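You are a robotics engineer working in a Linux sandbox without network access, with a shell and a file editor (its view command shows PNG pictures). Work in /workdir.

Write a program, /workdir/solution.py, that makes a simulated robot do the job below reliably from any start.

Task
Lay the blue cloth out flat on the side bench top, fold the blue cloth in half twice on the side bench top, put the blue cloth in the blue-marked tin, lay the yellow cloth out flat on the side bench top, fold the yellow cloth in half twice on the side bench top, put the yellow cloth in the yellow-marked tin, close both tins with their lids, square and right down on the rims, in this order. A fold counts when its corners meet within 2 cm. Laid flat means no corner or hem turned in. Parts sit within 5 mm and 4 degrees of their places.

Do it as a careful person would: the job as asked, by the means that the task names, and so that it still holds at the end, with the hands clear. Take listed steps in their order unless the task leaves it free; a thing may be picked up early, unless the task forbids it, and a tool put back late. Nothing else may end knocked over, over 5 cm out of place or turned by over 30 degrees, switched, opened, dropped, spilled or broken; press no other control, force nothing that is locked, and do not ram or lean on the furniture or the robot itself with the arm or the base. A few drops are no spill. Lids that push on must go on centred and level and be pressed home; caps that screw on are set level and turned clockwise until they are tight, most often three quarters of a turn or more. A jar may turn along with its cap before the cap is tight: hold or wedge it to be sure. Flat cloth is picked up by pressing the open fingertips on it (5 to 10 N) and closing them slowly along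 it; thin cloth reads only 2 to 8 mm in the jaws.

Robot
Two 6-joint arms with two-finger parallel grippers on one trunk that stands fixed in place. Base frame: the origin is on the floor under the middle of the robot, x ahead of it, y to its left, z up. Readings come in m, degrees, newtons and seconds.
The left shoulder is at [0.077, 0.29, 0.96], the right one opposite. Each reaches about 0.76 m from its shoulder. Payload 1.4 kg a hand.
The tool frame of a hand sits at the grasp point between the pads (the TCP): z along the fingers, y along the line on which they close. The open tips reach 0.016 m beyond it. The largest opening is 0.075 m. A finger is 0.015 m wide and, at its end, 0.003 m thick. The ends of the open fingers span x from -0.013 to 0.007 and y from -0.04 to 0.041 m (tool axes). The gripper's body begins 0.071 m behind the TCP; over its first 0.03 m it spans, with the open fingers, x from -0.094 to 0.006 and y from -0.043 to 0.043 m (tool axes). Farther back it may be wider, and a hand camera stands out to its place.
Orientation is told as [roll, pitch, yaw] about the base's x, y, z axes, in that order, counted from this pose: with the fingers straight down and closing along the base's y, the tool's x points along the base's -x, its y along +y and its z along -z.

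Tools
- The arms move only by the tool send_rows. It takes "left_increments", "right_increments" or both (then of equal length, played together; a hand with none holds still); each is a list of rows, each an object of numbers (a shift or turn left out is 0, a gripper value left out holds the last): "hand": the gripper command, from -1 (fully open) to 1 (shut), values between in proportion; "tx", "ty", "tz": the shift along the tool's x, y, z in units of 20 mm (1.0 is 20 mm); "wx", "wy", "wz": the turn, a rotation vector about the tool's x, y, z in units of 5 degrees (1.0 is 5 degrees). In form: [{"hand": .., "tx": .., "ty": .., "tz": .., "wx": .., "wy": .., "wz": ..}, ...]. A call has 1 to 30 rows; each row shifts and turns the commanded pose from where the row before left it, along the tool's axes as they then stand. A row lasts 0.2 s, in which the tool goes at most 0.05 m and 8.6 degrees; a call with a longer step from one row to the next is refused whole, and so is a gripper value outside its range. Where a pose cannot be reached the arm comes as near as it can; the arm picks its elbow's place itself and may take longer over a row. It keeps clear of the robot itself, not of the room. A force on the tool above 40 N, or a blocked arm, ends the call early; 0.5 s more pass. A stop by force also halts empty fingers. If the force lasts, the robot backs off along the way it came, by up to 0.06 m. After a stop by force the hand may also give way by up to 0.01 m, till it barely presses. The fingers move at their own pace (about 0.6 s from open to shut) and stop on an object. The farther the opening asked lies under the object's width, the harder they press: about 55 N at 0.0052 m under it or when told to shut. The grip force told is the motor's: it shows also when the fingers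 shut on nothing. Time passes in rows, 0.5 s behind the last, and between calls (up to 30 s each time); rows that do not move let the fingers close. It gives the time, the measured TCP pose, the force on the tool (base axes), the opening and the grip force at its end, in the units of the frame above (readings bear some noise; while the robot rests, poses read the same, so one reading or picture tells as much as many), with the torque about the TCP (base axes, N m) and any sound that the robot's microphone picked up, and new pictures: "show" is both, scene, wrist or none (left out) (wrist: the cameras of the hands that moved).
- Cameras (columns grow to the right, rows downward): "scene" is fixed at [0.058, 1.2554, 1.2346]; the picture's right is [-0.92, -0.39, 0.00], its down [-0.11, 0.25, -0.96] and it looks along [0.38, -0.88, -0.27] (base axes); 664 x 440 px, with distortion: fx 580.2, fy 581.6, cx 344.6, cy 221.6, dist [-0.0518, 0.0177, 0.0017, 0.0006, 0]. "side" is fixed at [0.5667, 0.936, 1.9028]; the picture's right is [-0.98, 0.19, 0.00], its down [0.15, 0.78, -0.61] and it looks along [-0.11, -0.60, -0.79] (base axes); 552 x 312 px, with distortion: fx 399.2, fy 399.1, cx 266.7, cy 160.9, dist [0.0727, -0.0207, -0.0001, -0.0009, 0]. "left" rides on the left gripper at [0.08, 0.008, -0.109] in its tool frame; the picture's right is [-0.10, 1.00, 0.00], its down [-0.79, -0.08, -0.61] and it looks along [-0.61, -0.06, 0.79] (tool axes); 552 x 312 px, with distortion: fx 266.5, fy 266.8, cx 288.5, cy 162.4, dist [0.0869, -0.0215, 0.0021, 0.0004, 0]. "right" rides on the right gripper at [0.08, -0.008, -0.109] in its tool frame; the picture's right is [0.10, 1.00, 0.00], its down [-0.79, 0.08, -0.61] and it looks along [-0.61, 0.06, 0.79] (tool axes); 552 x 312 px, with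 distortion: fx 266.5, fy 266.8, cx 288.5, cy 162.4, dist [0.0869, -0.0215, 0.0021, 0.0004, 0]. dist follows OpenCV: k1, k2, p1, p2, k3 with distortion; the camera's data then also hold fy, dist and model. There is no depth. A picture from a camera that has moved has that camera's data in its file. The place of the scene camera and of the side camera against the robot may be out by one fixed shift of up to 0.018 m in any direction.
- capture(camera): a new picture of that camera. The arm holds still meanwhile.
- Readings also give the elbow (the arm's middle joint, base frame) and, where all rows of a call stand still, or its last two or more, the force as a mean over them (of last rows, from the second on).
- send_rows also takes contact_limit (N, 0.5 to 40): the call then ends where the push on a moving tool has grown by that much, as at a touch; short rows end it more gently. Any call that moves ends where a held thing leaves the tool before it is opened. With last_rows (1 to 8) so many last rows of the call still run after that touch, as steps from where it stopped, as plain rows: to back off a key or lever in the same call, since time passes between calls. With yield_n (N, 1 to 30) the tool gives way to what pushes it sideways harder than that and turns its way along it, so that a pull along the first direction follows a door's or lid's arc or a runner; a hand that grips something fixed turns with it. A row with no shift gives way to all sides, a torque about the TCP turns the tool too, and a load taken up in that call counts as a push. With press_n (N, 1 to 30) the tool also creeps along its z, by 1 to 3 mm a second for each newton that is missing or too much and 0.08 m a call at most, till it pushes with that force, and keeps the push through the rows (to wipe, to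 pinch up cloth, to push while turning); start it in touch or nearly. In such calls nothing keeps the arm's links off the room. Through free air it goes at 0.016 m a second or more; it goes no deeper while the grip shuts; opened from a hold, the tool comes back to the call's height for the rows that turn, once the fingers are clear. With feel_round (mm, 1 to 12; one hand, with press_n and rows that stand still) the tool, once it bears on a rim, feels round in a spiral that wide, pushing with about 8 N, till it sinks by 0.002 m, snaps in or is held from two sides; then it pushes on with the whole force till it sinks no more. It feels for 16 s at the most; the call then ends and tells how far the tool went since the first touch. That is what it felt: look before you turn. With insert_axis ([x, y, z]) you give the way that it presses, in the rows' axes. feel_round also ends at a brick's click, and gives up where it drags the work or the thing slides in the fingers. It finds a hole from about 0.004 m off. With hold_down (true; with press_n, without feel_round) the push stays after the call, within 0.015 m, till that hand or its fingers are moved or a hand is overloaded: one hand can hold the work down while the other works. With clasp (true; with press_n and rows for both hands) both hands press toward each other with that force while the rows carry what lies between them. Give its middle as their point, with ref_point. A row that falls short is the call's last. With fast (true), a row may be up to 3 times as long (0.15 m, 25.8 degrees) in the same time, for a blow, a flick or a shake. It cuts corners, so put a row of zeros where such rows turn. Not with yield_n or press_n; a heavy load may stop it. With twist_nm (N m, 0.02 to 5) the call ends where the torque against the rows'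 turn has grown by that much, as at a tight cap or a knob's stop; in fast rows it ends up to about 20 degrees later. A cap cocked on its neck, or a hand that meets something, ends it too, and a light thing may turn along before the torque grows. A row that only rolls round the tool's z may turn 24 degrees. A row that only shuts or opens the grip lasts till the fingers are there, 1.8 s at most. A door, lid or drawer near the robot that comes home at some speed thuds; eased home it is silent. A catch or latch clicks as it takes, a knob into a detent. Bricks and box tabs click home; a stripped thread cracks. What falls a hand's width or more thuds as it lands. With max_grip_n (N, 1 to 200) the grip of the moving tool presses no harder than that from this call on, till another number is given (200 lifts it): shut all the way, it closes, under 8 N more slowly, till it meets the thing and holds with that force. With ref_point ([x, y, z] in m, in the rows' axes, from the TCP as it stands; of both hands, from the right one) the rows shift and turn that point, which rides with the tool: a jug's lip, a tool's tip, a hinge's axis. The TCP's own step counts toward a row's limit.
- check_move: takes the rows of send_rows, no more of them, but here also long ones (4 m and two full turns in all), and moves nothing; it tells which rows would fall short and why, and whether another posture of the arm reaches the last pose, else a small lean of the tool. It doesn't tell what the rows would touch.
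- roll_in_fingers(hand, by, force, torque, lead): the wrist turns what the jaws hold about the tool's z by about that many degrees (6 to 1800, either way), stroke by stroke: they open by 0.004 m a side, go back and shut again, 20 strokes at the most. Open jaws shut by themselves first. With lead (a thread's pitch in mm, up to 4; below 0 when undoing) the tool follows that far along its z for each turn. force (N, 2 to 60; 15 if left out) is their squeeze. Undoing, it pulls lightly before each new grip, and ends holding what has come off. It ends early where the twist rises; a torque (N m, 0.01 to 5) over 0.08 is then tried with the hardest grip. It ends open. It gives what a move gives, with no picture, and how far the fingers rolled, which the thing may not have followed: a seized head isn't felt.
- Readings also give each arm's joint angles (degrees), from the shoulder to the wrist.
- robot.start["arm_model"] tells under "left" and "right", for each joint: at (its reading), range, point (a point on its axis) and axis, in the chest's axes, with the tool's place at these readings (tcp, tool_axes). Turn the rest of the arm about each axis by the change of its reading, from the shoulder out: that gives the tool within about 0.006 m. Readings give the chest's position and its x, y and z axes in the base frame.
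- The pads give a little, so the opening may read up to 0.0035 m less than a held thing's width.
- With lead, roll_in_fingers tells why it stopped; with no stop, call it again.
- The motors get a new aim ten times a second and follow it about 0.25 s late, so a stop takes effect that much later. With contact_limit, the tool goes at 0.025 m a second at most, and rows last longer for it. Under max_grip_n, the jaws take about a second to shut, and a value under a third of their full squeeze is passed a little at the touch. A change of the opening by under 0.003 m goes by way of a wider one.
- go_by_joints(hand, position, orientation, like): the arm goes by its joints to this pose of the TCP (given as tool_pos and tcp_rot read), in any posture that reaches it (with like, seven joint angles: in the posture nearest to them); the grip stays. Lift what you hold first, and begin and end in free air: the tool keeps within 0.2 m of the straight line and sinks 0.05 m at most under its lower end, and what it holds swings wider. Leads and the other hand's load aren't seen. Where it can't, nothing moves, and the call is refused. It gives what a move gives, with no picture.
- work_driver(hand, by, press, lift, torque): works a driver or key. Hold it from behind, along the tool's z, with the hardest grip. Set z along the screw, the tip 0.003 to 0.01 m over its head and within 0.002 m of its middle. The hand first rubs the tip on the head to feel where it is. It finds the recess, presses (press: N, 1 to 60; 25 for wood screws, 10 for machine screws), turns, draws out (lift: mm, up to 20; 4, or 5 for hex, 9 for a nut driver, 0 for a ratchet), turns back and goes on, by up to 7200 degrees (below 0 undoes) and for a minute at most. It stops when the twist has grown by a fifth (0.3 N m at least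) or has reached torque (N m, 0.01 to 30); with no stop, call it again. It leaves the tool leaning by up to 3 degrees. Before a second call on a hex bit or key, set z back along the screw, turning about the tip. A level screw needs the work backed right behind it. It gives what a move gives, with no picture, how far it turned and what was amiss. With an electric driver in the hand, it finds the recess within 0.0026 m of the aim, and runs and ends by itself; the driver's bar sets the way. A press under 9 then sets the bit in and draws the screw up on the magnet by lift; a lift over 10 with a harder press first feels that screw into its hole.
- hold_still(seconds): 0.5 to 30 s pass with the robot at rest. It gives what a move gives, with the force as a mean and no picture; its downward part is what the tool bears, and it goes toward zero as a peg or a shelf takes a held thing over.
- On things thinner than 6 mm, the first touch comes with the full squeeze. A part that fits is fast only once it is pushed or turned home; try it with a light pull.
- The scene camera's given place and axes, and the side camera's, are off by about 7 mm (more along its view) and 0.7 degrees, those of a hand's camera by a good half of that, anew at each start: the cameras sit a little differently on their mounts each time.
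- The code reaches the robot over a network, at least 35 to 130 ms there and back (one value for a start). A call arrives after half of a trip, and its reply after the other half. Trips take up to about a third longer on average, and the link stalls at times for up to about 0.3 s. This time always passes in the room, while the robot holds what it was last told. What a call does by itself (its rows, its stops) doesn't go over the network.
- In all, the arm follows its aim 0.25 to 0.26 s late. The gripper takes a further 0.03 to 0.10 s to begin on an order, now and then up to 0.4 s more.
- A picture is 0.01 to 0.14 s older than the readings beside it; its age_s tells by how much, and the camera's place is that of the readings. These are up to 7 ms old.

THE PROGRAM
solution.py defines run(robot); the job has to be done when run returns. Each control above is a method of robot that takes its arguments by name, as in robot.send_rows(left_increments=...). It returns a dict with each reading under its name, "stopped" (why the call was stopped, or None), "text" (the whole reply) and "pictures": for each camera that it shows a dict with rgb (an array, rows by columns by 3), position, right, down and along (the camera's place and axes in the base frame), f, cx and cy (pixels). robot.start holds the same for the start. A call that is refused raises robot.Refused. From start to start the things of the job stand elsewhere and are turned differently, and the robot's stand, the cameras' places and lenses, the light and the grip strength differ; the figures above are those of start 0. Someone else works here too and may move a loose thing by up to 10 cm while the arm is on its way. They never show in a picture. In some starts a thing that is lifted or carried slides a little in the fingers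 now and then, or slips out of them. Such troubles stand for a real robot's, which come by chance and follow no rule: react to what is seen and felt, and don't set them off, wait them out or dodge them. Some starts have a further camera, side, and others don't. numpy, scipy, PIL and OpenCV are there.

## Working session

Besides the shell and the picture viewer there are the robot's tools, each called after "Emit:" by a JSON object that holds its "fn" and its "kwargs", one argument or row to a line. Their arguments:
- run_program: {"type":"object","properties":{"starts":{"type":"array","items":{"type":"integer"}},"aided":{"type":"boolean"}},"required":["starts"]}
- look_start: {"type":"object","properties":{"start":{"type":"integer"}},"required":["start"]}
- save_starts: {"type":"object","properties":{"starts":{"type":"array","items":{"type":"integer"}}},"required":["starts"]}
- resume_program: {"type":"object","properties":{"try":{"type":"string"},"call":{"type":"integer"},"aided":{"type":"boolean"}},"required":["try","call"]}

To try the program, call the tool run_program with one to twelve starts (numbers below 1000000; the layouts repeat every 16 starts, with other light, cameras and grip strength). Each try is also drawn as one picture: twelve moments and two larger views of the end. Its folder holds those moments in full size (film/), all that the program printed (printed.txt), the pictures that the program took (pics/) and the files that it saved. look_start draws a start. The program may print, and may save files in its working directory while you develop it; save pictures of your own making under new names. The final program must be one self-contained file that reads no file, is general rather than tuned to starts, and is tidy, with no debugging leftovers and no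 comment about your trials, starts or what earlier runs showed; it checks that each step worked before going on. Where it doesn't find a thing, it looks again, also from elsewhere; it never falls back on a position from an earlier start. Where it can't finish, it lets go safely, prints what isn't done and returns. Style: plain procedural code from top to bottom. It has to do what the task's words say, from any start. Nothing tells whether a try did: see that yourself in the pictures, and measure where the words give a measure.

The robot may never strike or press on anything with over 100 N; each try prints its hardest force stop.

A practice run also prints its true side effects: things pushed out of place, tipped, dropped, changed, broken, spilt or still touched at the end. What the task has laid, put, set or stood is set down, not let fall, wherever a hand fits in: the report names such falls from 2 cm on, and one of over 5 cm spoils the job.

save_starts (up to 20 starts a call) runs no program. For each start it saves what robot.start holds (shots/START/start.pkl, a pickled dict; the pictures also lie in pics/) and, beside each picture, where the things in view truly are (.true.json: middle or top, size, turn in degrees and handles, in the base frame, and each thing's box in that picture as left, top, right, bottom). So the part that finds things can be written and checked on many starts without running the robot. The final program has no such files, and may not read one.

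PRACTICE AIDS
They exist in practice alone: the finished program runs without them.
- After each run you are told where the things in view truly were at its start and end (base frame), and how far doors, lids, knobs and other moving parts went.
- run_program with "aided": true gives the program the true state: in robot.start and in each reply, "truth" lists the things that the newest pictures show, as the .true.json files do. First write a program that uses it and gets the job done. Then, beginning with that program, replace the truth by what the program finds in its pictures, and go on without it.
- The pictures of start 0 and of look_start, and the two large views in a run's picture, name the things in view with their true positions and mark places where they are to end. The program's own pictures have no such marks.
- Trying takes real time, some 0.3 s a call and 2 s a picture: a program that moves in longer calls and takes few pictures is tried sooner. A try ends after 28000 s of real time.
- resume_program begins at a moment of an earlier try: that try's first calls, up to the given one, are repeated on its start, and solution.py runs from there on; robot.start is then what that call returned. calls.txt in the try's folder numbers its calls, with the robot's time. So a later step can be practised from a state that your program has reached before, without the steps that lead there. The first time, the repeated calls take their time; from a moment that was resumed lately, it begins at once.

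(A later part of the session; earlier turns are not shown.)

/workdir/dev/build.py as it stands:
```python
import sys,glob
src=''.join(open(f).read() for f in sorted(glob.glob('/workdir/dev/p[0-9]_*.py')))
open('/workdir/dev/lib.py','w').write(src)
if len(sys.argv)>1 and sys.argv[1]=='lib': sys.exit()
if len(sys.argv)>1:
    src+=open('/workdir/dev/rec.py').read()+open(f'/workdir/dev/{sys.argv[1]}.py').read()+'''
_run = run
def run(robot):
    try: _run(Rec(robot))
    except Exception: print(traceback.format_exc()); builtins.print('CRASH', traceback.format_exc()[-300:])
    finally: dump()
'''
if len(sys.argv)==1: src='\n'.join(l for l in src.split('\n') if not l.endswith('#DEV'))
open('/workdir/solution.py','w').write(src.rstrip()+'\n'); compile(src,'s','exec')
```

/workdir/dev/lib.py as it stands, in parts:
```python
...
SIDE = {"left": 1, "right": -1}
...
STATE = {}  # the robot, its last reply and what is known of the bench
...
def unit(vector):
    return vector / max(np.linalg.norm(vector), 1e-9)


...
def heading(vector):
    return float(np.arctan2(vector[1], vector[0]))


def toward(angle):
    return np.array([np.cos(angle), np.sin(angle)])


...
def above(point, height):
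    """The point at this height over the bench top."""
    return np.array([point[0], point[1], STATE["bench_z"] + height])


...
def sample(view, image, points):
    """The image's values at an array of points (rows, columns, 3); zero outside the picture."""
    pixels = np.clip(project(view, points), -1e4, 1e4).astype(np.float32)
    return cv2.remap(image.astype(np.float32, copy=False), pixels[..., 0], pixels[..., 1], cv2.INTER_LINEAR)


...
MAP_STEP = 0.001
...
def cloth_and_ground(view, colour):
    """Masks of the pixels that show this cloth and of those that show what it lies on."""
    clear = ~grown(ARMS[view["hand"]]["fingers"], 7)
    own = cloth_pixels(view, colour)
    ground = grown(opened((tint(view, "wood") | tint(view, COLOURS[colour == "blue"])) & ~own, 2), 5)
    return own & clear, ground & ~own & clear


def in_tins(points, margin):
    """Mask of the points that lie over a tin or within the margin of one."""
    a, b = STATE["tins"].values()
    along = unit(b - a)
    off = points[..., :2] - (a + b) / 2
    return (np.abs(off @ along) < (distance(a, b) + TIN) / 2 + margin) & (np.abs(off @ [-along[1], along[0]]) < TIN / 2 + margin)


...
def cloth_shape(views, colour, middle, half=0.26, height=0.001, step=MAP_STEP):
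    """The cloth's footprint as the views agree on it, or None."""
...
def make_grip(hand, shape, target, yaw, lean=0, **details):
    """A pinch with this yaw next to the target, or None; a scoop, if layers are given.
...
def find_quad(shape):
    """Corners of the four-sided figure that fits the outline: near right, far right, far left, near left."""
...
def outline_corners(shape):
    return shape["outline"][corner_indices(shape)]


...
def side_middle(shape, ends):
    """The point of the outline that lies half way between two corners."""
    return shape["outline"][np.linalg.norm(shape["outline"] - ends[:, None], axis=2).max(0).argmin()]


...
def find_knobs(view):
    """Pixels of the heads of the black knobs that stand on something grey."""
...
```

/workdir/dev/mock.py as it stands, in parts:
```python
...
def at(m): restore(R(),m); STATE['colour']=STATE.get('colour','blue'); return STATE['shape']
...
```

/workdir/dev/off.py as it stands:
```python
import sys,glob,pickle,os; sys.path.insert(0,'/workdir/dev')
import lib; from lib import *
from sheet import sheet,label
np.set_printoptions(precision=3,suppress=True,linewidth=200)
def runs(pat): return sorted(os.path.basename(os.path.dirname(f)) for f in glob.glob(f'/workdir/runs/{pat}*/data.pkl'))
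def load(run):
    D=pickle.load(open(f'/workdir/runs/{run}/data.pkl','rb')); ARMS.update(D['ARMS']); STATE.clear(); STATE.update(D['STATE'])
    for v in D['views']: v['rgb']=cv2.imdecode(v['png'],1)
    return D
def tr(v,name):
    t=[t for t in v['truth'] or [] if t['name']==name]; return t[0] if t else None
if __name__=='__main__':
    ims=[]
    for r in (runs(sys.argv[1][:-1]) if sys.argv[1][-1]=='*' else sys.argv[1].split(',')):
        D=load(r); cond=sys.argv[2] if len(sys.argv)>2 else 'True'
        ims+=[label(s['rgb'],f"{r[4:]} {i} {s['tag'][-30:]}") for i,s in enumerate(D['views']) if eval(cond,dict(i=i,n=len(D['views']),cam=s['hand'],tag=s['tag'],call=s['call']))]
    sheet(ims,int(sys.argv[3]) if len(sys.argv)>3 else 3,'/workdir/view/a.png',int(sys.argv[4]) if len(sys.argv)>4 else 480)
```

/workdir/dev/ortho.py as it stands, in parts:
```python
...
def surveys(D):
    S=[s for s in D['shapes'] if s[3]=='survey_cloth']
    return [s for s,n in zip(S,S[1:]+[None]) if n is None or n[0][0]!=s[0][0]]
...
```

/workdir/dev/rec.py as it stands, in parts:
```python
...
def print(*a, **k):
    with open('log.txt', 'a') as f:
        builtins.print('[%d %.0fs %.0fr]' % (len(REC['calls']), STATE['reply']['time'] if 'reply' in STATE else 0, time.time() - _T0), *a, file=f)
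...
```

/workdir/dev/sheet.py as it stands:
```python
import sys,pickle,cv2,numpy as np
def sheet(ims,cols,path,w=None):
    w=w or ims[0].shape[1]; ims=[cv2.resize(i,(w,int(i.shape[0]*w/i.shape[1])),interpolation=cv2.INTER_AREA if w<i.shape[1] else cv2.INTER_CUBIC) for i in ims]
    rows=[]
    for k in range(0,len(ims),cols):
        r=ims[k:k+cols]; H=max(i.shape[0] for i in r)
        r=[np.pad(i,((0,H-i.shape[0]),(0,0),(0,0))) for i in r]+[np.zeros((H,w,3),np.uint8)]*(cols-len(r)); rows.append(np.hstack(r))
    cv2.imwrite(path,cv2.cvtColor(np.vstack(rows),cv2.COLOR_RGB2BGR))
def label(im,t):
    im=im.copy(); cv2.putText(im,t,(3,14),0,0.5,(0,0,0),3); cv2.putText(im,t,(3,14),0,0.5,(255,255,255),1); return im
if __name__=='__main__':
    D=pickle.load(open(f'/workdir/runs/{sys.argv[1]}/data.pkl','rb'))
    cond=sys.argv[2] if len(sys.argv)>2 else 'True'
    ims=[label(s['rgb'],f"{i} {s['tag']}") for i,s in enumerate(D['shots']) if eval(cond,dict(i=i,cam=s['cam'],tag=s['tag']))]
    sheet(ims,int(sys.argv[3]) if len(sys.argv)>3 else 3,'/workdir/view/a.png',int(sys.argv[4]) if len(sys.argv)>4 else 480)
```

```bash
cd /workdir/runs; grep -n -A24 "^def smooth" 088_start63/solution.py | cut -c1-190; grep -n -B2 -A2 "smooth(\|smooth_corner(" 088_start63/solution.py | cut -c1-200 | tail -32; ls 089_start70/pics | awk -F_ '$1>=835 && $1<=845'; ls 089_start70/pics | wc -l; ls 089_start70/pics | tail -3
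```

```text
1679:def smooth(hand, spot, way):
1680-    """Pin the layers with one fingertip, open the other one this way over the hems that stand up, and press them flat at the spot."""
1681-    floor, pin = spot[2] - STATE["bench_z"], spot[:2] - way * 0.07
1682-    rotation = within_reach(hand, tip_pose(spot, floor, aimed(hand)[1]))[1]
1683-    gaps = np.r_[np.full(7, 0.01), np.linspace(0.015, 0.07, 12), 0.07, 0.07]
1684-    lifts = np.r_[np.minimum(gaps[:-2] / 7, 0.0045), 0.002, -0.001]
1685-    poses = [leant(tip_pose(pin + way * gap / 2, floor + lift / 2 + item([0.055, 0.03, 0.015, 0.007, 0], k), rotation), lift / gap, heading(way))
1686-             for k, (gap, lift) in enumerate(zip(gaps, lifts))]
1687-    move({hand: poses[0]}, gaps={hand: gaps[0]}, rest=1)
1688-    play({hand: poses}, {hand: gaps}, [0] * 5 + [3, 5], rest=3, free=False)
1689-    print("smooth", fingers(hand, spot[:2], -way))  #DEV
1690-    move({hand: tip_pose(spot[:2] - way * 0.035, 0.05, rotation)}, stride=0.02)
1691-
1692-
1693:def smooth_corner(corners, aside):
1694-    """Smooth the left hems of the folded cloth this far from their near corner."""
1695-    way = unit(corners[3] - corners[0])
1696-    smooth("left", above(corners[3] - way * 0.006 + unit(corners[2] - corners[3]) * aside, 0.003), way)
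1697-
1698-
1699-def scoop(hand, colour, grip):
1700-    """Scoop up the hems and peel them back; where a layer stays behind, lay the others back on it."""
1701-    if not (grip and pinch(colour, {hand: grip}, 1)):
1702-        return False
1703-    rep("pinched")  #DEV
1704-    way = unit(grip["bite"][0] - grip["bite"][1])
1705-    hem, along = grip["bite"][0] - way * 0.016, toward(grip["yaw"])
1706-    if not carry([{hand: tip_pose(jaws(grip) - way * 0.055, 0.074, grip["rotation"])}], stride=0.012, rest=2):
1707-        return False
1708-    view = look(hand)
1709-    strip = np.array([[above(jaws(grip) + way * out + along * aside, 0.002) for out in np.arange(-0.008, 0.015, 0.002)]
1710-                      for aside in np.arange(-0.024, 0.02, 0.002)])
1711-    own, bare = (sample(view, mask, strip).sum() for mask in cloth_and_ground(view, colour))
1712-    print("left behind", round(own), round(bare)); rep("peeled")  #DEV
1713-    if own <= bare / 3 and opening(hand) > 0.0006 * grip["layers"]:
1714-        return True
1715-    STATE["deeper"] = min(STATE["deeper"] + 0.006, 0.012)
1716-    if carry([{hand: tip_pose(jaws(grip) + way * ahead, height, grip["rotation"])} for ahead, height in ((-0.008, 0.035), (0.002, 0.012))],
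1717-             stride=0.01):
1691-
1692-
1693:def smooth_corner(corners, aside):
1694-    """Smooth the left hems of the folded cloth this far from their near corner."""
1695-    way = unit(corners[3] - corners[0])
1696:    smooth("left", above(corners[3] - way * 0.006 + unit(corners[2] - corners[3]) * aside, 0.003), way)
1697-
1698-
--
1718-        slip_off({hand: way * 0.014})
1719-        for aside in (0, -0.022):
1720:            smooth(hand, above(hem + along * aside, 0.003), way)
1721-        rep("laid back")  #DEV
1722-    return False
--
1753-    rep("off")  #DEV
1754-    STATE["cloths"][colour] = around(corners.mean(0) - way * 0.05, 0.09)
1755:    smooth_corner(corners, 0.016)
1756-    rep("fold2")  #DEV
1757-    first, last = (within_reach("left", tip_pose(corners.mean(0) + way * ahead, 0.003, attitude(grip["yaw"]))) for ahead in (0.035, -0.075))
--
1789-    STATE["corner"] = spot + toward(square) * ends.min() + way * 0.05
1790-    for aside in (0.018, 0.03):
1791:        smooth("right", above(STATE["corner"] + toward(square) * aside - way * 0.004, 0.006), way)
1792-        rep("smoothed")  #DEV
1793-    rep("stowed"); print("tin", np.round(tin * 1e3))  #DEV
--
1869-            if travel({"left": within_reach("left", tip_pose(corners[3], CLEAR, attitude(heading(corners[2] - corners[3]))))}):
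1870-                for aside in (0.034, 0.016):
1871:                    smooth_corner(corners, aside)
1872-                    rep("drawn again")  #DEV
1873-        elif folds and fold_fault(shape, 1) < 0.01 + spare and all(corner_fault(colour, shape, k, 0.004) < 0.014 + spare for k in (3, 0)):
843_side.json
843_side.png
845_scene.json
845_scene.png
692
997_right.png
999_right.json
999_right.png
```

```bash
cd /workdir/runs; for r in 088; do for d in ${r}_start*; do grep -E "\] (off|fold2|drawn again|laid back)" $d/log.txt | sed -E 's/^\[([0-9]+) [0-9]+s [0-9]+r\]/\1/; s/ at \[[-0-9,]*\]//; s/ top.*//; s/ T [-0-9.]+//; s/gap [0-9.]+ //' | tr '\n' ';' | sed -E 's/;([0-9]+ (off|in all))/\n\1/g; s/;[0-9]+ /; /g' | grep fold2 | sed "s/^/${d#*start} /"; done; done; ls 089_start70/pics | grep -E "^(83[5-9]|84[0-9])_"; grep -E "^ *(84[0-5])" 089_start70/calls.txt | cut -c1-150; cat ../dev/t_z.py | head -30; cat ../dev/t_e.py
```

```text
48 632 off all 36 [[3,3,5],[-6,9,1],[-4,6,1],[8,-18,21]]; fold2 all 22 [[1,1,3],[-4,5,1],[-1,2,1],[5,-8,16]]
50 483 off all 21 [[0,-7,19],[5,0,8],[-4,4,6],[-2,3,1]]; fold2 all 10 [[1,-4,9],[4,0,5],[-3,3,6],[-1,1,1]]
50 816 off all 23 [[-1,8,1],[-2,5,1],[0,-7,18],[3,-7,17]]; fold2 all 20 [[0,6,1],[-1,3,1],[0,-2,16],[2,-8,14]];
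51 320 off all 38 [[15,16,5],[-3,0,1],[-6,-15,10],[-6,0,16]]; fold2 all 40 [[15,16,2],[-2,-1,1],[-4,-19,9],[-9,5,9]]; drawn again all 47 [[15,18,1],[-2,-1,1],[-3,-24,9],[-10,7,9]]; drawn again all 44 [[14,18,1],[-2,-2,1],[-2,-23,10],[-10,6,9]]
51 776 off all 23 [[-4,3,1],[-4,5,1],[3,-2,15],[4,-6,20]]; fold2 all 13 [[-2,-1,1],[-4,2,1],[2,0,9],[4,-1,11]]
55 427 off all 28 [[-2,9,5],[3,5,1],[3,-14,18],[-3,0,15]]; fold2 all 17 [[-2,6,4],[3,0,1],[3,-8,13],[-3,2,10]]
58 684 off all 36 [[0,8,12],[9,-21,17],[-5,9,1],[-4,4,1]]; fold2 all 24 [[2,6,8],[3,-13,15],[-3,5,1],[-2,2,2]]; drawn again all 24 [[1,6,10],[2,-14,15],[-3,5,1],[-1,2,2]]; drawn again all 24 [[1,6,10],[3,-13,16],[-3,5,1],[-1,2,2]];
60 329 off all 27 [[1,-10,21],[0,-5,19],[-3,7,1],[3,8,1]]; fold2 all 15 [[0,-4,14],[0,2,11],[-3,1,1],[3,2,1]]
61 309 off all 30 [[-6,5,1],[3,-15,21],[9,6,8],[-6,3,5]]; fold2 all 20 [[-5,3,1],[2,-9,16],[8,5,6],[-5,1,5]]; drawn again all 17 [[-4,2,1],[1,-8,14],[8,5,6],[-4,0,5]]; drawn again all 17 [[-4,2,1],[2,-8,14],[6,5,4],[-5,0,4]]
62 429 off all 30 [[3,-14,19],[-4,-5,18],[-1,10,2],[2,9,1]]; fold2 all 18 [[4,-6,15],[-3,-3,14],[-2,6,2],[1,4,1]]; laid back all 19 [[4,-5,17],[0,-1,14],[1,5,2],[-5,2,1]]
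63 704 off all 27 [[-2,3,9],[4,-13,20],[0,4,1],[-3,6,4]]; fold2 all 16 [[-2,1,3],[4,-5,13],[0,0,1],[-3,3,1]]
843_side.json
843_side.png
845_scene.json
845_scene.png
847_right.json
847_right.png
848_scene.json
848_scene.png
840 1574.0 s send_rows
841 1574.1 s capture
842 1578.1 s send_rows
843 1579.4 s send_rows
844 1579.5 s capture
845 1580.8 s send_rows
from off import *
# t_z.py RUN cond cols px : crops round the cloth in any camera
ims=[]
for r in sum([runs(p) for p in sys.argv[1].split(',')],[]):
    D=load(r)
    for i,v in enumerate(D['views']):
        if eval(sys.argv[2],dict(r=r,i=i,tag=v['tag'],cam=v['hand'],call=v['call'],col=v.get('colour'))):
            m=blobs(tint(v,v.get('colour') or 'blue'),20)
            if not m: continue
            y,x=np.nonzero(m[0]); cy,cx=(y.min()+y.max())//2,(x.min()+x.max())//2; a=max(np.ptp(x)//2+8,int(np.ptp(y)*.75)+8); b=int(a/1.5)
            im=np.pad(v['rgb'],((400,400),(400,400),(0,0)))[400+cy-b:400+cy+b,400+cx-a:400+cx+a].astype(float); im*=210/np.percentile(v['rgb'][m[0]].max(1),95)
            ims.append(label(cv2.resize(np.clip(im,0,255).astype(np.uint8),(600,400),interpolation=cv2.INTER_CUBIC),r[:4]+r[9:]+' %d '%v['call']+v['tag'][-14:]))
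sheet(ims,int(sys.argv[3]),'/workdir/view/a.png',int(sys.argv[4]))
from off import *
from ortho import surveys
# t_e.py RUN:start idx k ... : corner close-ups from the two best views
ims=[]
for spec in sys.argv[1:]:
    r,I,k=spec.split(':'); D=load(r); S=surveys(D)
    for i in map(int,I.split(',')):
        s=S[i]; V=[D['views'][j] for j in s[0]]; sh=cloth_shape(V,*s[1],**s[2]); tip=outline_corners(sh)[int(k)]
        for n in range(2):
            v=best_view(V,tip); V=[w for w in V if w is not v]
            im=sample(v,v['rgb'],grid(tip,.03,.0003,.001))[::-1,::-1]; im=np.clip((im-im.mean((0,1)))*1.8+im.mean((0,1))*1.15,0,255).astype(np.uint8)
            ims.append(label(np.ascontiguousarray(im[:200,:200]),'%s #%d'%(r[9:],i)))
sheet(ims,8,'/workdir/view/a.png',190)
```

```bash
cd /workdir/dev; cat > t_y.py <<'E'
from off import *
ims=[]
for r in ('089_start70','089_start71','089_start76'):
    D=load(r)
    calls=[int(l.split()[0][1:]) for l in open(f'/workdir/runs/{r}/log.txt') if '] knob' in l]
    calls=calls[:2]+calls[-1:] if len(calls)>2 else calls[:1]
    for v in D['views']:
        if v['hand']=='right' and any(0<=c-v['call']<=0 for c in calls):
            im=v['rgb'].copy()
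            for p in find_knobs(v): cv2.circle(im,tuple(int(x) for x in p),4,(255,0,0),-1)
            ims.append(label(im,r[9:]+' %d'%v['call']))
sheet(ims,3,'/workdir/view/a.png',480)
E
python3 build.py lib; python3 t_y.py; grep -h "\] knob" ../runs/089_start7[016]/log.txt | cut -c1-120 | tail -6
cat > /tmp/q4.py <<'E'
sh=at('089_start68/mark_502.pkl'); corners=find_quad(sh); way=unit(corners[3]-corners[0]); print(corners, STATE['tins'])
for near,far in ((0,1),(3,2)):
    t=corners[near] + 0.25 * (corners[far] - corners[near])
    g=make_grip("left", sh, t, heading(way) - np.pi / 2, gap=0.038, layers=2, push=9, hover=0.025, rock=True); print(t, g and g['bite'], in_tins(np.array([t-way*.012]),0.022))
E
python3 mock.py < /tmp/q4.py | tail; grep -n -A8 "^def in_tins" p*.py; awk -F'[][ ]' '$2>=262 && $2<=306' ../runs/089_start67/log.txt | cut -c1-170 | grep -v MARK;  awk -F'[][ ]' '$2>=470 && $2<=520' ../runs/089_start68/log.txt | cut -c1-170 | grep -v "MARK\|rock"
```

```text
[1084 2032s 4055r] knob [] lean 48 leeway 4.5
[1100 2063s 4085r] knob [array([6.6, 0.2]), array([253.9,   2.3])] lean 0 leeway 10.3
[773 1456s 3238r] knob [array([-2.6,  1.8])] lean 30 leeway 10.0
[814 1536s 3324r] knob [array([ 4.2, -0.3]), array([254.8, 258.2])] lean 0 leeway 9.0
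[808 1493s 3101r] knob [array([ 1.8, -0.4])] lean 16 leeway 11.3
[849 1573s 3180r] knob [array([3.4, 0.7])] lean 0 leeway 6.7
[0 934s 0r] [[ 0.337 -0.052]
 [ 0.454 -0.046]
 [ 0.457  0.199]
 [ 0.34   0.199]] {'blue': array([ 0.295, -0.168]), 'yellow': array([ 0.477, -0.166])}
[0 934s 0r] [ 0.366 -0.05 ] None [ True]
[0 934s 0r] [0.37  0.199] (array([0.37 , 0.211]), array([0.369, 0.164])) [False]

p3_cloth.py:27:def in_tins(points, margin):
p3_cloth.py-28-    """Mask of the points that lie over a tin or within the margin of one."""
p3_cloth.py-29-    a, b = STATE["tins"].values()
p3_cloth.py-30-    along = unit(b - a)
p3_cloth.py-31-    off = points[..., :2] - (a + b) / 2
p3_cloth.py-32-    return (np.abs(off @ along) < (distance(a, b) + TIN) / 2 + margin) & (np.abs(off @ [-along[1], along[0]]) < TIN / 2 + margin)
p3_cloth.py-33-
p3_cloth.py-34-
p3_cloth.py-35-def find_bench(views):
[262 494s 1020r] flat? area 1.05 [-4. -2. -5. -3. -5. -4.] [112.  91.  96. 105.] [4. 0. 0. 1.]
[262 494s 1020r] 494 s: the blue cloth lies flat
[265 497s 1024r]    follow [0 1] 0.97
[272 508s 1034r]    follow [0 1] 0.96
[277 516s 1046r] rock left gap 42.0 tilt -1.3 outer -39,0.8 inner 3,-0.1 F 1,11 T 0.26
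[277 516s 1046r] rock right gap 41.8 tilt -2.3 outer -40,5.2 inner 2,3.5 F 3,12 T 0.20
[278 518s 1051r] rock left gap 41.8 tilt 3.7 outer -39,-0.1 inner 3,2.6 F 3,12 T -0.23
[278 518s 1051r] rock right gap 41.6 tilt 2.3 outer -40,3.0 inner 1,4.6 F 3,12 T -0.24
[278 518s 1051r] NOTE tilt -1.2
[278 518s 1051r] NOTE tilt 0.7
[279 520s 1055r] rock left gap 42.0 tilt 0.1 outer -39,-0.0 inner 3,0.1 F 2,12 T 0.10
[279 520s 1055r] rock right gap 41.6 tilt 0.9 outer -40,3.2 inner 1,3.9 F 4,11 T -0.17
[281 529s 1083r]   pinch left [0.41 0.18] yaw -88 lean 15 corner 2 off 80 gap 1.8 tilt -0.3 outer -1,0.2 inner 1,0.2 F 2,11 T 0.03
[282 529s 1084r]   pinch right [ 0.42 -0.06] yaw 92 lean 15 corner 1 off 84 gap 1.8 tilt 0.1 outer -5,3.4 inner -3,3.4 F 1,9 T -0.03
[286 539s 1112r] taut at 0.232 of 0.250
[291 548s 1146r] fold1 pairs 13 [366,207,1]+[-6,-11,0] 30 [317,-37,1]+[27,-13,0] top 21 0.53
[305 570s 1172r] state open 0.53 top 21 sides [249.  30. 247.  13.] diag [237. 259.] z [1. 1. 1. 1.]
[306 571s 1173r] extent 1 [133. 254.] fill 0.90
[306 571s 1173r] plan: way -1 cost 6.1
[470 880s 1823r] NOTE tilt -0.3
[470 880s 1823r] NOTE tilt -1.0
[472 889s 1847r] move cut short: stopped in row 23 (left hand): the held thing left the tool; the commanded pose is now the measured one
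[475 892s 1858r]   pinch left [0.37 0.19] yaw -87 lean 15 corner 0 off 102 gap 1.8 tilt -0.2 outer 1,-0.2 inner 2,-0.2 F -0,10 T 0.03
[476 892s 1859r]   pinch right [ 0.38 -0.04] yaw 92 lean 15 corner 2 off 92 gap 1.8 tilt -1.2 outer -2,-0.9 inner -1,-0.9 F -3,10 T 0.04
[480 901s 1889r] taut at 0.232 of 0.247
[485 910s 1916r] fold1 pairs 11 [336,202,1]+[-3,-11,0] 16 [336,-40,8]+[10,-11,-5] top 14 0.52
[501 933s 1942r] state open 0.52 top 14 sides [ 11. 242.  16. 242.] diag [253. 231.] z [1. 8. 3. 1.]
[502 934s 1943r] extent 1 [120. 251.] fill 0.97
[504 936s 1946r] extent corner s1.00 d8 r20
[506 940s 1950r] extent corner s1.00 d1 r17
[506 940s 1950r] 940 s: the blue cloth is folded once
[518 957s 1971r] state open 0.52 top 14 sides [ 11. 242.  16. 242.] diag [253. 231.] z [1. 8. 3. 1.]
[519 958s 1972r] extent 2 [119. 252.] fill 0.97
[519 958s 1972r] extent 1 [119. 252.] fill 0.97
```

View /workdir/view/a.png

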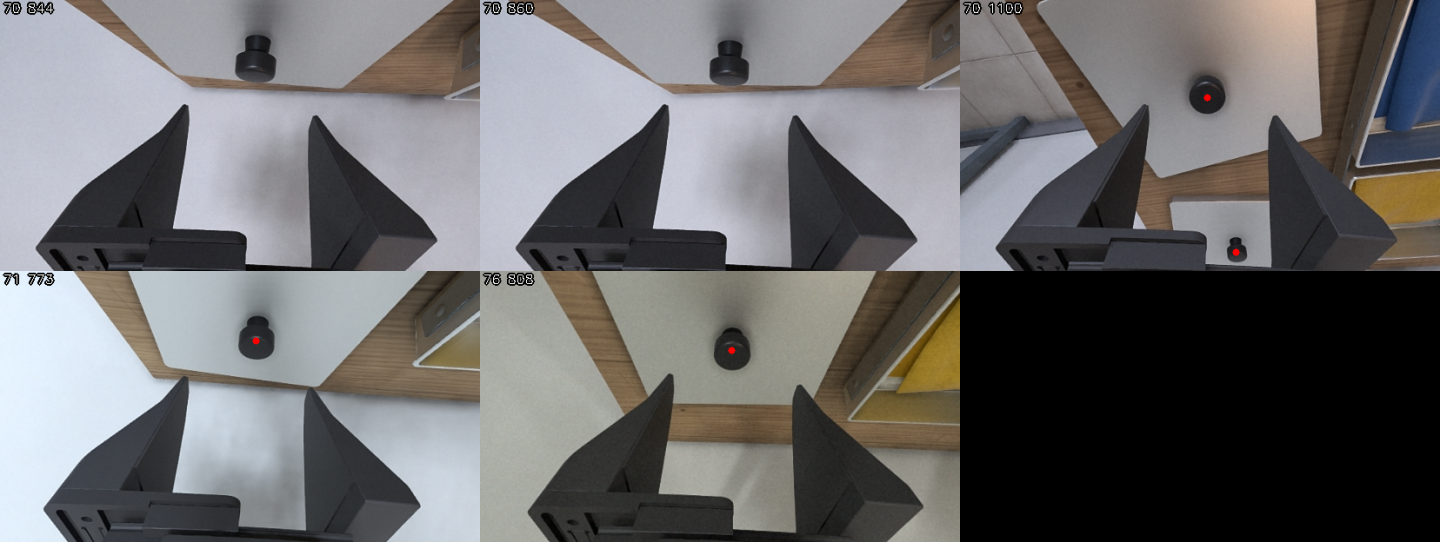

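```bash
cd /workdir/runs; grep -h "\] knob" 0*/log.txt | sed -E 's/.*knob (\[\]|\[a).* lean ([0-9]+).*/\2 \1/' | sort -n | uniq -c | tail -12 | tr '\n' ';'; echo; for d in 08[5-9]_start*; do grep -E "pinch (right|left) .*yaw -?(8|9|10)[0-9] lean|fold1|lies flat" $d/log.txt | grep -B2 fold1 | sed -E 's/.*pinch (.)[a-z]* \[ ?([-0-9. ]*)\].* lean ([-0-9]+).*gap ([0-9.]+) .*outer [-0-9]+,([-0-9.]+).*/\1 y\2 L\3 g\4 z\5/; s/.*fold1 pairs [0-9]+ [^+]*\+(\[[^]]*\]) [0-9]+ [^+]*\+(\[[^]]*\]).*/\1\2#/; s/y[0-9.]+ +/y/' | grep -v '^--' | tr '\n' ' ' | tr '#' '\n' | sed "s/^ */${d#*start} /" | grep L; done; grep -n "^TIN\|TIN_HEIGHT =" ../dev/p*.py; grep -n "tins moved" 089_start{67,72}/log.txt; grep -n "cut short" 089_start{65,72,78}/log.txt | grep -v "left the tool" | cut -c1-200
```

```text
     14 0 [a;      1 16 [a;      1 20 [a;      3 22 [a;      1 24 [a;      5 26 [a;      2 30 [a;      3 36 [a;      2 42 [a;     16 48 [];
32 l y0.19 L15 g6.2 z0.0 r y-0.05 L15 g1.6 z1.3 [5,10,5][-32,11,-1]
33 l y0.23 L15 g1.8 z1.5 r y-0.01 L15 g1.8 z-0.4 [14,12,0][-3,11,2]
33 l y0.23 L15 g2.2 z2.2 r y0.  L15 g1.8 z-0.0 [-8,-10,1][-2,-8,-4]
34 l y0.16 L15 g1.9 z1.7 r y-0.08 L15 g1.9 z0.9 [-3,2,1][-8,6,2]
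36 l y0.18 L15 g1.9 z-0.6 r y-0.05 L15 g1.9 z0.5 [6,-2,-1][4,0,0]
36 l y0.2  L15 g1.9 z-0.8 r y-0.03 L15 g1.9 z-0.0 [5,-4,-1][8,-1,0]
38 l y0.08 L15 g1.8 z1.8 r y-0.16 L15 g1.8 z3.6 [3,-1,1][0,6,12]
38 l y0.08 L15 g1.8 z2.2 r y-0.16 L15 g7.8 z3.2 [-3,17,-5][-11,10,5]
40 l y0.16 L15 g1.8 z0.1 r y-0.07 L15 g1.8 z0.9 [-5,2,3][-6,4,4]
40 l y0.23 L15 g1.8 z1.1 r y-0.01 L15 g1.8 z0.7 [3,2,-8][3,2,-5]
41 l y0.14 L15 g1.7 z1.7 r y-0.1  L15 g1.7 z2.4 [-6,-5,5][-5,3,0]
41 l y0.15 L15 g1.7 z0.1 [2,-18,1][-7,3,2]
43 l y0.15 L15 g1.8 z1.0 r y-0.08 L15 g6.6 z3.1 [-3,-11,12][26,-6,0]
43 l y0.12 L15 g1.8 z0.1 r y-0.11 L15 g1.8 z3.3 [9,-3,0][2,-2,0]
46 l y0.22 L15 g2.0 z1.7 r y-0.02 L15 g2.3 z0.4 [-6,-2,4][-1,6,0]
47 l y0.19 L15 g1.8 z-0.6 r y-0.04 L15 g1.8 z0.6 [-6,-3,0][-8,4,0]
48 l y0.18 L15 g2.0 z0.8 r y-0.06 L15 g1.8 z0.6 [-4,-2,0][9,-6,-4]
48 l y0.17 L15 g1.8 z1.5 r y-0.07 L15 g2.0 z1.0 [3,-3,0][10,-1,-3]
50 l y0.2  L15 g7.0 z2.0 r y-0.03 L15 g2.2 z0.1 [20,4,2][-5,0,2]
50 l y0.19 L15 g1.8 z0.9 r y-0.04 L15 g1.8 z-0.7 [-4,0,5][-2,6,0]
50 l y0.17 L15 g2.0 z1.4 r y-0.07 L15 g2.0 z-0.0 [-1,-3,0][-7,-2,1]
51 l y0.19 L15 g1.8 z0.8 r y-0.04 L15 g2.3 z0.4 [-10,-16,-13][2,-10,0]
51 l y0.2 L15 g1.8 z1.4 r y-0.04 L15 g1.8 z0.8 [-2,1,0][-8,4,-2]
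55 l y0.19 L15 g1.7 z-2.8 r y-0.05 L15 g1.9 z-0.0 [3,-6,-3][8,-5,-2]
55 l y0.19 L15 g2.0 z-2.3 r y-0.05 L15 g1.9 z-0.4 [-3,2,0][20,10,4]
57 l y0.15 L15 g1.8 z1.9 r y-0.06 L15 g6.5 z2.8 [1,12,-7][-19,12,0]
57 l y0.13 L15 g2.2 z3.7 r y-0.08 L15 g7.6 z3.3 [-9,13,-1][-19,11,0]
58 l y0.15 L15 g1.7 z2.9 r y-0.08 L15 g1.7 z-0.7 [-1,14,0][14,0,0]
60 l y0.18 L15 g1.5 z-0.5 r y-0.06 L15 g1.9 z0.2 [-6,0,0][-3,2,0]
61 l y0.13 L15 g1.8 z1.5 r y-0.11 L15 g2.0 z1.0 [-3,-4,3][-5,-2,2]
62 l y0.2  L15 g2.0 z0.3 r y-0.04 L15 g1.6 z-1.5 [-5,0,2][-7,6,0]
63 l y0.18 L15 g1.7 z0.2 r y-0.05 L15 g1.7 z0.3 [3,-2,-10][7,-3,-11]
69 l y0.17 L15 g2.1 z1.0 r y-0.04 L15 g2.1 z-0.3 [6,7,3][6,18,-9]
69 [608 1097s 1911r] 1097 s: the blue cloth lies flat r y-0.03 L15 g1.8 z-0.2 [5,9,8][-10,12,-4]
64 l y0.2  L15 g1.8 z0.1 r y-0.04 L15 g2.2 z0.7 [10,1,-1][-4,-3,-4]
64 l y0.19 L15 g1.8 z-0.1 r y-0.04 L15 g1.8 z0.2 [9,-4,0][5,-4,0]
65 l y0.22 L15 g2.2 z2.7 r y-0.02 L15 g1.9 z0.5 [0,-2,11][-4,-6,0]
65 l y0.24 L15 g2.2 z2.6 r y-0.   L15 g1.9 z0.7 [2,1,-4][7,1,-4]
66 l y0.2  L15 g1.9 z1.9 r y-0.04 L15 g1.8 z0.7 [-4,2,2][-15,-2,0]
66 l y0.19 L15 g1.6 z0.7 r y-0.05 L15 g2.3 z-0.6 [-6,1,0][0,5,6]
67 l y0.18 L15 g1.8 z0.2 r y-0.06 L15 g1.8 z3.4 [-6,-11,0][27,-13,0]
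67 l y0.19 L15 g2.0 z0.6 r y-0.04 L15 g2.0 z3.1 [-15,-22,0][27,-22,0]
67 l y0.17 L15 g1.8 z0.3 r y-0.07 L15 g1.8 z3.3 [-10,-8,2][25,-12,0]
68 l y0.19 L15 g1.8 z-0.2 r y-0.04 L15 g1.8 z-0.9 [-3,-11,0][10,-11,-5]
68 l y0.2  L15 g1.8 z-0.5 r y-0.04 L15 g1.8 z-1.5 [7,-1,-4][6,-3,0]
70 l y0.07 L15 g1.9 z2.8 r y-0.17 L15 g1.9 z3.0 [-1,4,1][-1,3,0]
70 l y0.15 L15 g1.9 z3.2 r y-0.09 L15 g1.9 z2.5 [1,-4,-2][2,-8,-2]
71 l y0.19 L15 g1.8 z-0.8 r y-0.05 L15 g2.0 z-0.1 [-3,3,2][1,-1,0]
71 l y0.18 L15 g1.8 z-0.7 r y-0.05 L15 g1.7 z1.0 [-1,4,-3][12,-6,0]
73 l y0.14 L15 g1.7 z0.6 r y-0.09 L15 g1.7 z1.0 [-7,0,0][-3,1,0]
73 l y0.14 L15 g1.7 z1.1 r y-0.1  L15 g1.7 z0.6 [5,-6,0][20,-4,1]
74 l y0.16 L15 g1.8 z1.7 r y-0.08 L15 g2.0 z-0.3 [-3,-1,0][-10,-3,0]
76 l y0.18 L15 g1.9 z0.3 r y-0.05 L15 g1.9 z2.1 [-8,4,1][-3,8,0]
76 l y0.17 L15 g1.9 z-0.2 r y-0.07 L15 g1.9 z1.7 [-11,-1,0][-1,-2,7]
78 l y0.21 L15 g2.2 z0.8 r y-0.02 L15 g2.2 z0.2 [-19,-7,2][5,-12,-6]
78 l y0.23 L15 g2.0 z0.9 r y-0.   L15 g1.8 z0.5 [0,-5,9][-11,-1,2]
../dev/p3_cloth.py:5:TIN, TIN_HEIGHT = 0.168, 0.04
089_start65/log.txt:45:[292 558s 1157r] move cut short: out of reach
089_start65/log.txt:47:[293 559s 1158r] move cut short: out of reach
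089_start72/log.txt:112:[625 1267s 3005r] move cut short: out of reach
089_start78/log.txt:127:[691 1287s 2981r] move cut short: out of reach
089_start78/log.txt:129:[692 1288s 2985r] move cut short: out of reach
089_start78/log.txt:131:[693 1289s 2986r] move cut short: out of reach
```

```bash
cd /workdir/dev; cat rec.py | cut -c1-220 | head -90; grep -n -A32 "^def cloth_shape" p3_cloth.py | cut -c1-170
```

```text
# ================= DEV ONLY =================
import os, pickle, time, sys, traceback, builtins, copy
REC = dict(views=[], calls=[], notes=[])
START = int(os.getcwd().split('start')[-1].split('_')[0]) if 'start' in os.getcwd() else -1
_T0 = time.time()
def print(*a, **k):
    with open('log.txt', 'a') as f:
        builtins.print('[%d %.0fs %.0fr]' % (len(REC['calls']), STATE['reply']['time'] if 'reply' in STATE else 0, time.time() - _T0), *a, file=f)
np.set_printoptions(precision=3, suppress=True, linewidth=200)
class Rec:
    def __init__(s, robot): s.r = robot; s.start = robot.start; s.Refused = robot.Refused
    def __getattr__(s, name):
        def call(**k):
            try: out = getattr(s.r, name)(**k)
            except s.r.Refused:
                print('refused',name); raise
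            REC['calls'].append(dict(name=name, out={a: b for a, b in out.items() if a not in ('pictures', 'text', 'truth')}, cmd={h:ARMS[h]['command'] for h in ARMS},by=[f.name for f in traceback.extract_stack()[-6:-1]]
            if name == 'capture': REC['truth'] = out.get('truth')
            for line in out['text'].splitlines():
                if 'sound' in line or 'heard' in line or 'short' in line: print('   >>', line[:200])
            return out
        return call
_look = look
def keep(v, tag):
    d = {k: x for k, x in v.items() if k != 'rgb'}
    d.update(png=cv2.imencode('.png', v['rgb'])[1], tag=tag, colour=STATE.get('colour'), truth=REC.get('truth'), call=len(REC['calls']), time=STATE['reply']['time']); v['id'] = d['id'] = len(REC['views']); REC['views'].a
def look(hand, tag=None):
    v = _look(hand); v['truth'] = REC.get('truth')
    keep(v, tag or '/'.join(f.name for f in traceback.extract_stack()[-4:-1] if f.name[0] != '<')); return v
def snap(cam, tag=''):
    v = dict(STATE['robot'].capture(camera=cam)['pictures'][cam]); v['hand'] = cam; keep(v, tag); return v
def truth(name, cam='side', tag=None):
    for c in (cam, 'scene'):
        if c not in STATE['robot'].start['pictures'] and c == 'side' and not REC.get('resumed'): continue
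        if tag: snap(c, tag)
        else: STATE['robot'].capture(camera=c)
        t = [t for t in REC['truth'] or [] if t['name'] == name]
        if t: return t if 'lid' in name else t[0]
def mark(name):
    STATE['reply'] = STATE['robot'].hold_still(seconds=0.5)
    n = len(REC['calls']) + REC.get('base', 0)
    pickle.dump(dict(ARMS=ARMS, STATE={k: v for k, v in STATE.items() if k not in ('robot', 'survey')}, n=n), open(f'mark_{n}.pkl', 'wb')); print('MARK', name, n)
def restore(robot, path):
    d = pickle.load(open('/workdir/runs/' + path, 'rb')); ARMS.update(d['ARMS']); STATE.update(d['STATE'], robot=robot); STATE.setdefault('tried',[]); STATE.setdefault('stretches',0); STATE.setdefault('combings',0); STAT
def dump():
    print('cpu %.0f'%time.process_time())
    pickle.dump(dict(REC, ARMS=ARMS, STATE={k: v for k, v in STATE.items() if k not in ('robot', 'survey')}), open('data.pkl', 'wb'))
def frame_fix(robot):
    T={t['name']:t for t in robot.start.get('truth') or []}
    if 'blue-marked tin' not in T or 'yellow-marked tin' not in T: return
    a,b=(np.array(T[c+'-marked tin']['top'][:2]) for c in COLOURS); p,q=(STATE['tins'][c] for c in COLOURS)
    R=turn(UP*(heading(q-p)-heading(b-a)))[:2,:2]; STATE['fix']=(R,(p+q)/2-R@(a+b)/2)
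def mine(P):
    P=np.array(P,float); R,t=STATE['fix']; return np.concatenate([P[...,:2]@R.T+t,P[...,2:]-0.73],-1)
def DEV(tag,grip=None):
    if grip is not None and 'target' not in grip: return
    t=truth(STATE['colour']+' cloth',tag=None if grip is not None else tag,cam='side' if grip is not None else 'scene') if 'fix' in STATE else None
    c=np.full((4,3),np.nan) if t is None else mine(t['own_corners'])
    if grip is not None:
        d=np.linalg.norm(c[:,:2]-grip['target'],axis=1); r=STATE['reply']
        print('  pinch',tag,np.round(grip['target'],2),'yaw %.0f lean %.0f'%(grip['yaw']/DEG,np.arccos(-grip['rotation'][2,2]*.99999)/DEG),'corner',d.argmin(),'off %.0f'%(d.min()*1e3),fingers(tag,grip['bite'][1] if grip[
    elif t is not None and tag!='taut': print(tag,'open',t['lies_open'],'top %.0f'%((t['top_z']-.73)*1e3),'sides',np.round(np.linalg.norm(c-np.roll(c,1,0),axis=1)*1e3),'diag',np.round(np.linalg.norm(c[:2]-c[2:],axis=1)*1
    return t
_cloth_shape=cloth_shape
def cloth_shape(views,*a,**k):
    s=_cloth_shape(views,*a,**k); REC.setdefault('shapes',[]).append(([v.get('id') for v in views],a,k,sys._getframe(1).f_code.co_name)); return s
def begin(robot):
    set_up(robot); calibrate(); frame_fix(robot); find_bench(STATE['survey']); park(['right']); search_bench(); print('bench',STATE['near'],STATE['far'],{c:o.mean(0) for c,o in STATE['cloths'].items()}); mark('cal')
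def rep(tag):
    n=STATE['colour']+' cloth'; t=truth(n,cam='scene',tag=tag) or truth(n) or truth(n,cam='right')
    if not t: return print(tag,'no truth')
    c=mine(t['own_corners'])*1e3; d=np.linalg.norm(c[:,None]-c,axis=2); I=lambda v:str(np.round(v).astype(int).tolist()).replace(' ','')
    if d.max()>130:
        P=min([((0,1),(3,2)),((0,3),(1,2))],key=lambda P:d[P[0]]+d[P[1]]); P=sorted(P,key=lambda p:-c[p[0],1]); s='pairs '+' '.join('%.0f %s+%s'%(d[p],I(c[p[0]]),I(c[p[1]]-c[p[0]])) for p in P)
    else: s='all %.0f at %s %s'%(d.max(),I(c.mean(0)[:2]),I(c-np.r_[c.mean(0)[:2],0]))
    print(tag,s,'top %.0f'%((t['top_z']-.73)*1e3),t.get('lies_open'),*[I((tip_of(measured(h))-above([0,0],0))*1e3)+'%.1f'%(STATE['reply'][h+'_finger_gap']*1e3) for h in HANDS if ARMS[h]['gap']==0])
    return t
def MARK(plan):
    STATE['plan']=plan; rep('pinched'); mark('pinched'); return True
def variant():
    import fcntl
    with open('/workdir/dev/queue.txt','r+') as f:
        fcntl.flock(f,fcntl.LOCK_EX); L=f.read().splitlines(); f.seek(0); f.truncate(); f.write('\n'.join(L[1:]))
    print('VARIANT',L[0]); return eval('dict(%s)'%L[0])
def fingers(hand,origin,inward):
    p=measured(hand); r=STATE['reply']; g=r[hand+'_finger_gap']; y=p[1][:,1]*np.sign(p[1][:2,1]@inward); t=tip_of(p)-above(origin,0)
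    o,i=t-y*g/2,t+y*g/2; F=np.array(r[hand+'_contact_force']); T=np.array(r[hand+'_ft_torque'])
    return 'gap %.1f tilt %.1f outer %.0f,%.1f inner %.0f,%.1f F %.0f,%.0f T %.2f'%(g*1e3,np.arcsin(y[2])/DEG,o[:2]@inward*1e3,o[2]*1e3,i[:2]@inward*1e3,i[2]*1e3,F[:2]@inward,F[2],T[:2]@[inward[1],-inward[0]])
def LREP(tag,grip,colour=None):
48:def cloth_shape(views, colour, middle, half=0.26, height=0.001, step=MAP_STEP):
49-    """The cloth's footprint as the views agree on it, or None."""
50-    points = grid(middle, half, step, height)
51-    cloth, bare = np.sum([[sample(view, mask, points) for mask in cloth_and_ground(view, colour)] for view in views], axis=0)
52-    share = cloth / np.maximum(cloth + bare, 0.9)
53-    mask = cv2.GaussianBlur(share, (0, 0), 0.8) > 1 - 0.5 / np.sqrt(np.maximum(cloth + bare, 1))
54-    parts = blobs(closed(mask, 3) & ~in_tins(points, 0.0), 0.0008 / step ** 2)
55-    if not parts:
56-        return None
57-    contour = max(cv2.findContours(parts[0].astype(np.uint8), cv2.RETR_EXTERNAL, cv2.CHAIN_APPROX_NONE)[0], key=len)[:, 0]
58-    ring = ndimage.gaussian_filter1d(points[contour[:, 1], contour[:, 0], :2], 1.0, axis=0, mode="wrap")
59-    ring = np.vstack([ring, ring[:1]])
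60-    length = np.r_[0, np.cumsum(np.linalg.norm(np.diff(ring, axis=0), axis=1))]
61-    outline = np.stack([np.interp(np.arange(0, length[-1], 0.001), length, ring[:, k]) for k in (0, 1)], -1)
62-    filled = ndimage.binary_fill_holes(parts[0])
63-    return dict(outline=outline, points=points[..., :2], mask=filled, area=filled.sum() * step ** 2,
64-                middle=points[filled][:, :2].mean(0), bare=bare)
65-
66-
67-def cross(a, b):
68-    return a[..., 0] * b[..., 1] - a[..., 1] * b[..., 0]
69-
70-
71-def fit_line(points):
72-    """A point on the best line, its direction from the first point to the last, and the scatter about it."""
73-    middle = points.mean(0)
74-    way = np.linalg.svd(points - middle, full_matrices=False)[2][0]
75-    return middle, way * np.sign(way @ (points[-1] - points[0])), cross(points - middle, way).std()
76-
77-
78-def meeting(a, b):
79-    """Where two lines (point, direction) meet."""
80-    return a[0] + a[1] * cross(b[0] - a[0], b[1]) / (cross(a[1], b[1]) or 1e-9)
```

```bash
cd /workdir/dev; cat > t_y.py <<'E'
from off import *
from ortho import surveys
import re
ims=[]
def ends(mask,pts,t,along,inward):
    o=pts[mask]-t; s=o[(o@inward>.015)&(o@inward<.06)]@along
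    return s
for r in runs('088')+runs('089'):
    D=load(r); S=surveys(D)
    for l in open(f'/workdir/runs/{r}/log.txt'):
        if '] fold1 pairs' not in l: continue
        c=int(l.split()[0][1:])
        V=[v for v in D['views'] if v['call']<c and 'follow_edge' in v['tag']][-2:]
        s=[s for s in S if D['views'][s[0][-1]]['call']<V[0]['call']][-1]
        sh=cloth_shape([D['views'][j] for j in s[0]],*s[1],**s[2]); C=outline_corners(sh); out=[]
        for v,e in zip(V,(C[[3,2]],C[[0,1]])):
            t=side_middle(sh,e); al=unit(e[1]-e[0]); inw=toward(heading(al)-SIDE[v['hand']]*np.pi/2)
            P=np.array([[above(t+al*a+inw*b,.001) for a in np.arange(-.15,.1501,.001)] for b in np.arange(.012,.05,.004)])
            own,bare=(sample(v,m,P)>.5 for m in cloth_and_ground(v,v['colour']))
            cell=np.round((P[...,:2]-sh['points'][0,0])/MAP_STEP).astype(int); ref=sh['mask'][cell[...,0],cell[...,1]]
            res=[]
            for half in (np.s_[:,:70],np.s_[:,-70:]):
                ok=(own|bare)[half].mean(1)>.8
                res.append((own[half].sum(1)+70-bare[half].sum(1))[ok].mean()/2-ref[half].sum(1)[ok].mean() if ok.any() else np.nan)
            out.append('%s near %5.1f far %5.1f mid %5.1f'%(v['hand'][0],-res[0],res[1],(res[1]-res[0])/2))
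        print(r[9:],*out,*re.findall(r'\+(\[.*?\])',l),sep=' | ')
        if r.endswith('67'): ims+=[v['rgb'] for v in V]
sheet(ims,2,'/workdir/view/a.png',480)
E
python3 t_y.py 2>&1 | grep -v Warn
```

```text
48 | l near  -0.8 far   4.0 mid   1.6 | r near  -5.4 far   0.0 mid  -2.7 | [-4,-2,0] | [9,-6,-4]
48 | l near  -4.9 far   3.0 mid  -0.9 | r near  -3.7 far  -0.3 mid  -2.0 | [3,-3,0] | [10,-1,-3]
50 | l near  -0.0 far   2.4 mid   1.2 | r near  -4.6 far  -3.4 mid  -4.0 | [20,4,2] | [-5,0,2]
50 | l near  -1.2 far   4.1 mid   1.4 | r near  -7.8 far  -2.1 mid  -5.0 | [-4,0,5] | [-2,6,0]
50 | l near  -1.5 far   2.3 mid   0.4 | r near  -5.5 far  -1.6 mid  -3.6 | [-1,-3,0] | [-7,-2,1]
51 | l near  -0.1 far   2.8 mid   1.3 | r near  -4.8 far  -1.1 mid  -2.9 | [-10,-16,-13] | [2,-10,0]
51 | l near  -5.6 far   3.8 mid  -0.9 | r near -11.1 far  -0.9 mid  -6.0 | [-2,1,0] | [-8,4,-2]
55 | l near  -0.5 far   0.8 mid   0.2 | r near  -3.9 far  -1.9 mid  -2.9 | [3,-6,-3] | [8,-5,-2]
55 | l near   1.4 far   0.8 mid   1.1 | r near  -1.1 far  -0.8 mid  -1.0 | [-3,2,0] | [20,10,4]
57 | l near -10.1 far   2.0 mid  -4.1 | r near   9.3 far   3.8 mid   6.5 | [1,12,-7] | [-19,12,0]
57 | l near   nan far   4.8 mid   nan | r near   nan far   4.5 mid   nan | [-9,13,-1] | [-19,11,0]
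58 | l near  -5.2 far   1.2 mid  -2.0 | r near  -4.1 far   1.6 mid  -1.2 | [-1,14,0] | [14,0,0]
60 | l near  -0.9 far   1.2 mid   0.1 | r near   nan far   0.4 mid   nan | [-6,0,0] | [-3,2,0]
61 | l near  -2.9 far   3.5 mid   0.3 | r near -12.1 far   1.0 mid  -5.5 | [-3,-4,3] | [-5,-2,2]
62 | l near  -0.7 far   1.4 mid   0.3 | r near  -5.9 far  -0.0 mid  -3.0 | [-5,0,2] | [-7,6,0]
63 | l near  -2.9 far   1.2 mid  -0.8 | r near  -5.7 far  -0.9 mid  -3.3 | [3,-2,-10] | [7,-3,-11]
69 | l near  -0.7 far   2.0 mid   0.6 | r near   0.4 far   0.7 mid   0.6 | [6,7,3] | [6,18,-9]
69 | l near  -3.5 far   2.5 mid  -0.5 | r near  -1.8 far  -0.5 mid  -1.1 | [5,9,8] | [-10,12,-4]
64 | l near  -1.7 far   1.4 mid  -0.1 | r near  -2.6 far  -3.1 mid  -2.8 | [10,1,-1] | [-4,-3,-4]
64 | l near   0.8 far   1.8 mid   1.2 | r near  -3.9 far  -3.1 mid  -3.5 | [9,-4,0] | [5,-4,0]
65 | l near  -3.2 far   3.4 mid   0.1 | r near  -4.4 far  -0.8 mid  -2.6 | [0,-2,11] | [-4,-6,0]
65 | l near  -4.9 far   3.2 mid  -0.8 | r near  -1.9 far   0.6 mid  -0.6 | [2,1,-4] | [7,1,-4]
66 | l near  -0.3 far   3.6 mid   1.7 | r near  -1.2 far   0.0 mid  -0.6 | [-4,2,2] | [-15,-2,0]
66 | l near   0.5 far   1.4 mid   1.0 | r near  -0.9 far  -2.2 mid  -1.5 | [-6,1,0] | [0,5,6]
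67 | l near   0.7 far   2.8 mid   1.7 | r near   9.4 far  16.3 mid  12.8 | [-6,-11,0] | [27,-13,0]
67 | l near  -1.3 far   2.1 mid   0.4 | r near  10.2 far  16.2 mid  13.2 | [-15,-22,0] | [27,-22,0]
67 | l near  -0.4 far   1.5 mid   0.6 | r near   7.7 far  15.6 mid  11.6 | [-10,-8,2] | [25,-12,0]
68 | l near  -2.3 far   1.1 mid  -0.6 | r near  -4.4 far  -0.9 mid  -2.6 | [-3,-11,0] | [10,-11,-5]
68 | l near  -1.5 far   1.4 mid  -0.1 | r near  -2.8 far  -0.1 mid  -1.4 | [7,-1,-4] | [6,-3,0]
70 | l near  -2.3 far   3.1 mid   0.4 | r near  -4.2 far  -0.4 mid  -2.3 | [-1,4,1] | [-1,3,0]
70 | l near   nan far   2.1 mid   nan | r near  -5.0 far  -1.4 mid  -3.2 | [1,-4,-2] | [2,-8,-2]
71 | l near   0.7 far  -1.5 mid  -0.4 | r near  -5.3 far   1.1 mid  -2.1 | [-3,3,2] | [1,-1,0]
71 | l near  -0.4 far   0.2 mid  -0.1 | r near  -4.4 far  -0.1 mid  -2.3 | [-1,4,-3] | [12,-6,0]
73 | l near   nan far   1.5 mid   nan | r near  -6.1 far  -0.5 mid  -3.3 | [-7,0,0] | [-3,1,0]
73 | l near   0.9 far   0.2 mid   0.5 | r near  -3.9 far  -0.5 mid  -2.2 | [5,-6,0] | [20,-4,1]
74 | l near  -2.4 far   1.4 mid  -0.5 | r near  -2.8 far  -0.2 mid  -1.5 | [-3,-1,0] | [-10,-3,0]
76 | l near  -1.2 far   2.3 mid   0.5 | r near  -4.2 far  -0.5 mid  -2.3 | [-8,4,1] | [-3,8,0]
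76 | l near   0.1 far   1.0 mid   0.6 | r near  -5.6 far  -1.6 mid  -3.6 | [-11,-1,0] | [-1,-2,7]
78 | l near  -4.2 far   2.0 mid  -1.1 | r near  -1.8 far   2.3 mid   0.2 | [-19,-7,2] | [5,-12,-6]
78 | l near  -6.0 far   2.2 mid  -1.9 | r near  -4.1 far  -0.9 mid  -2.5 | [0,-5,9] | [-11,-1,2]
```

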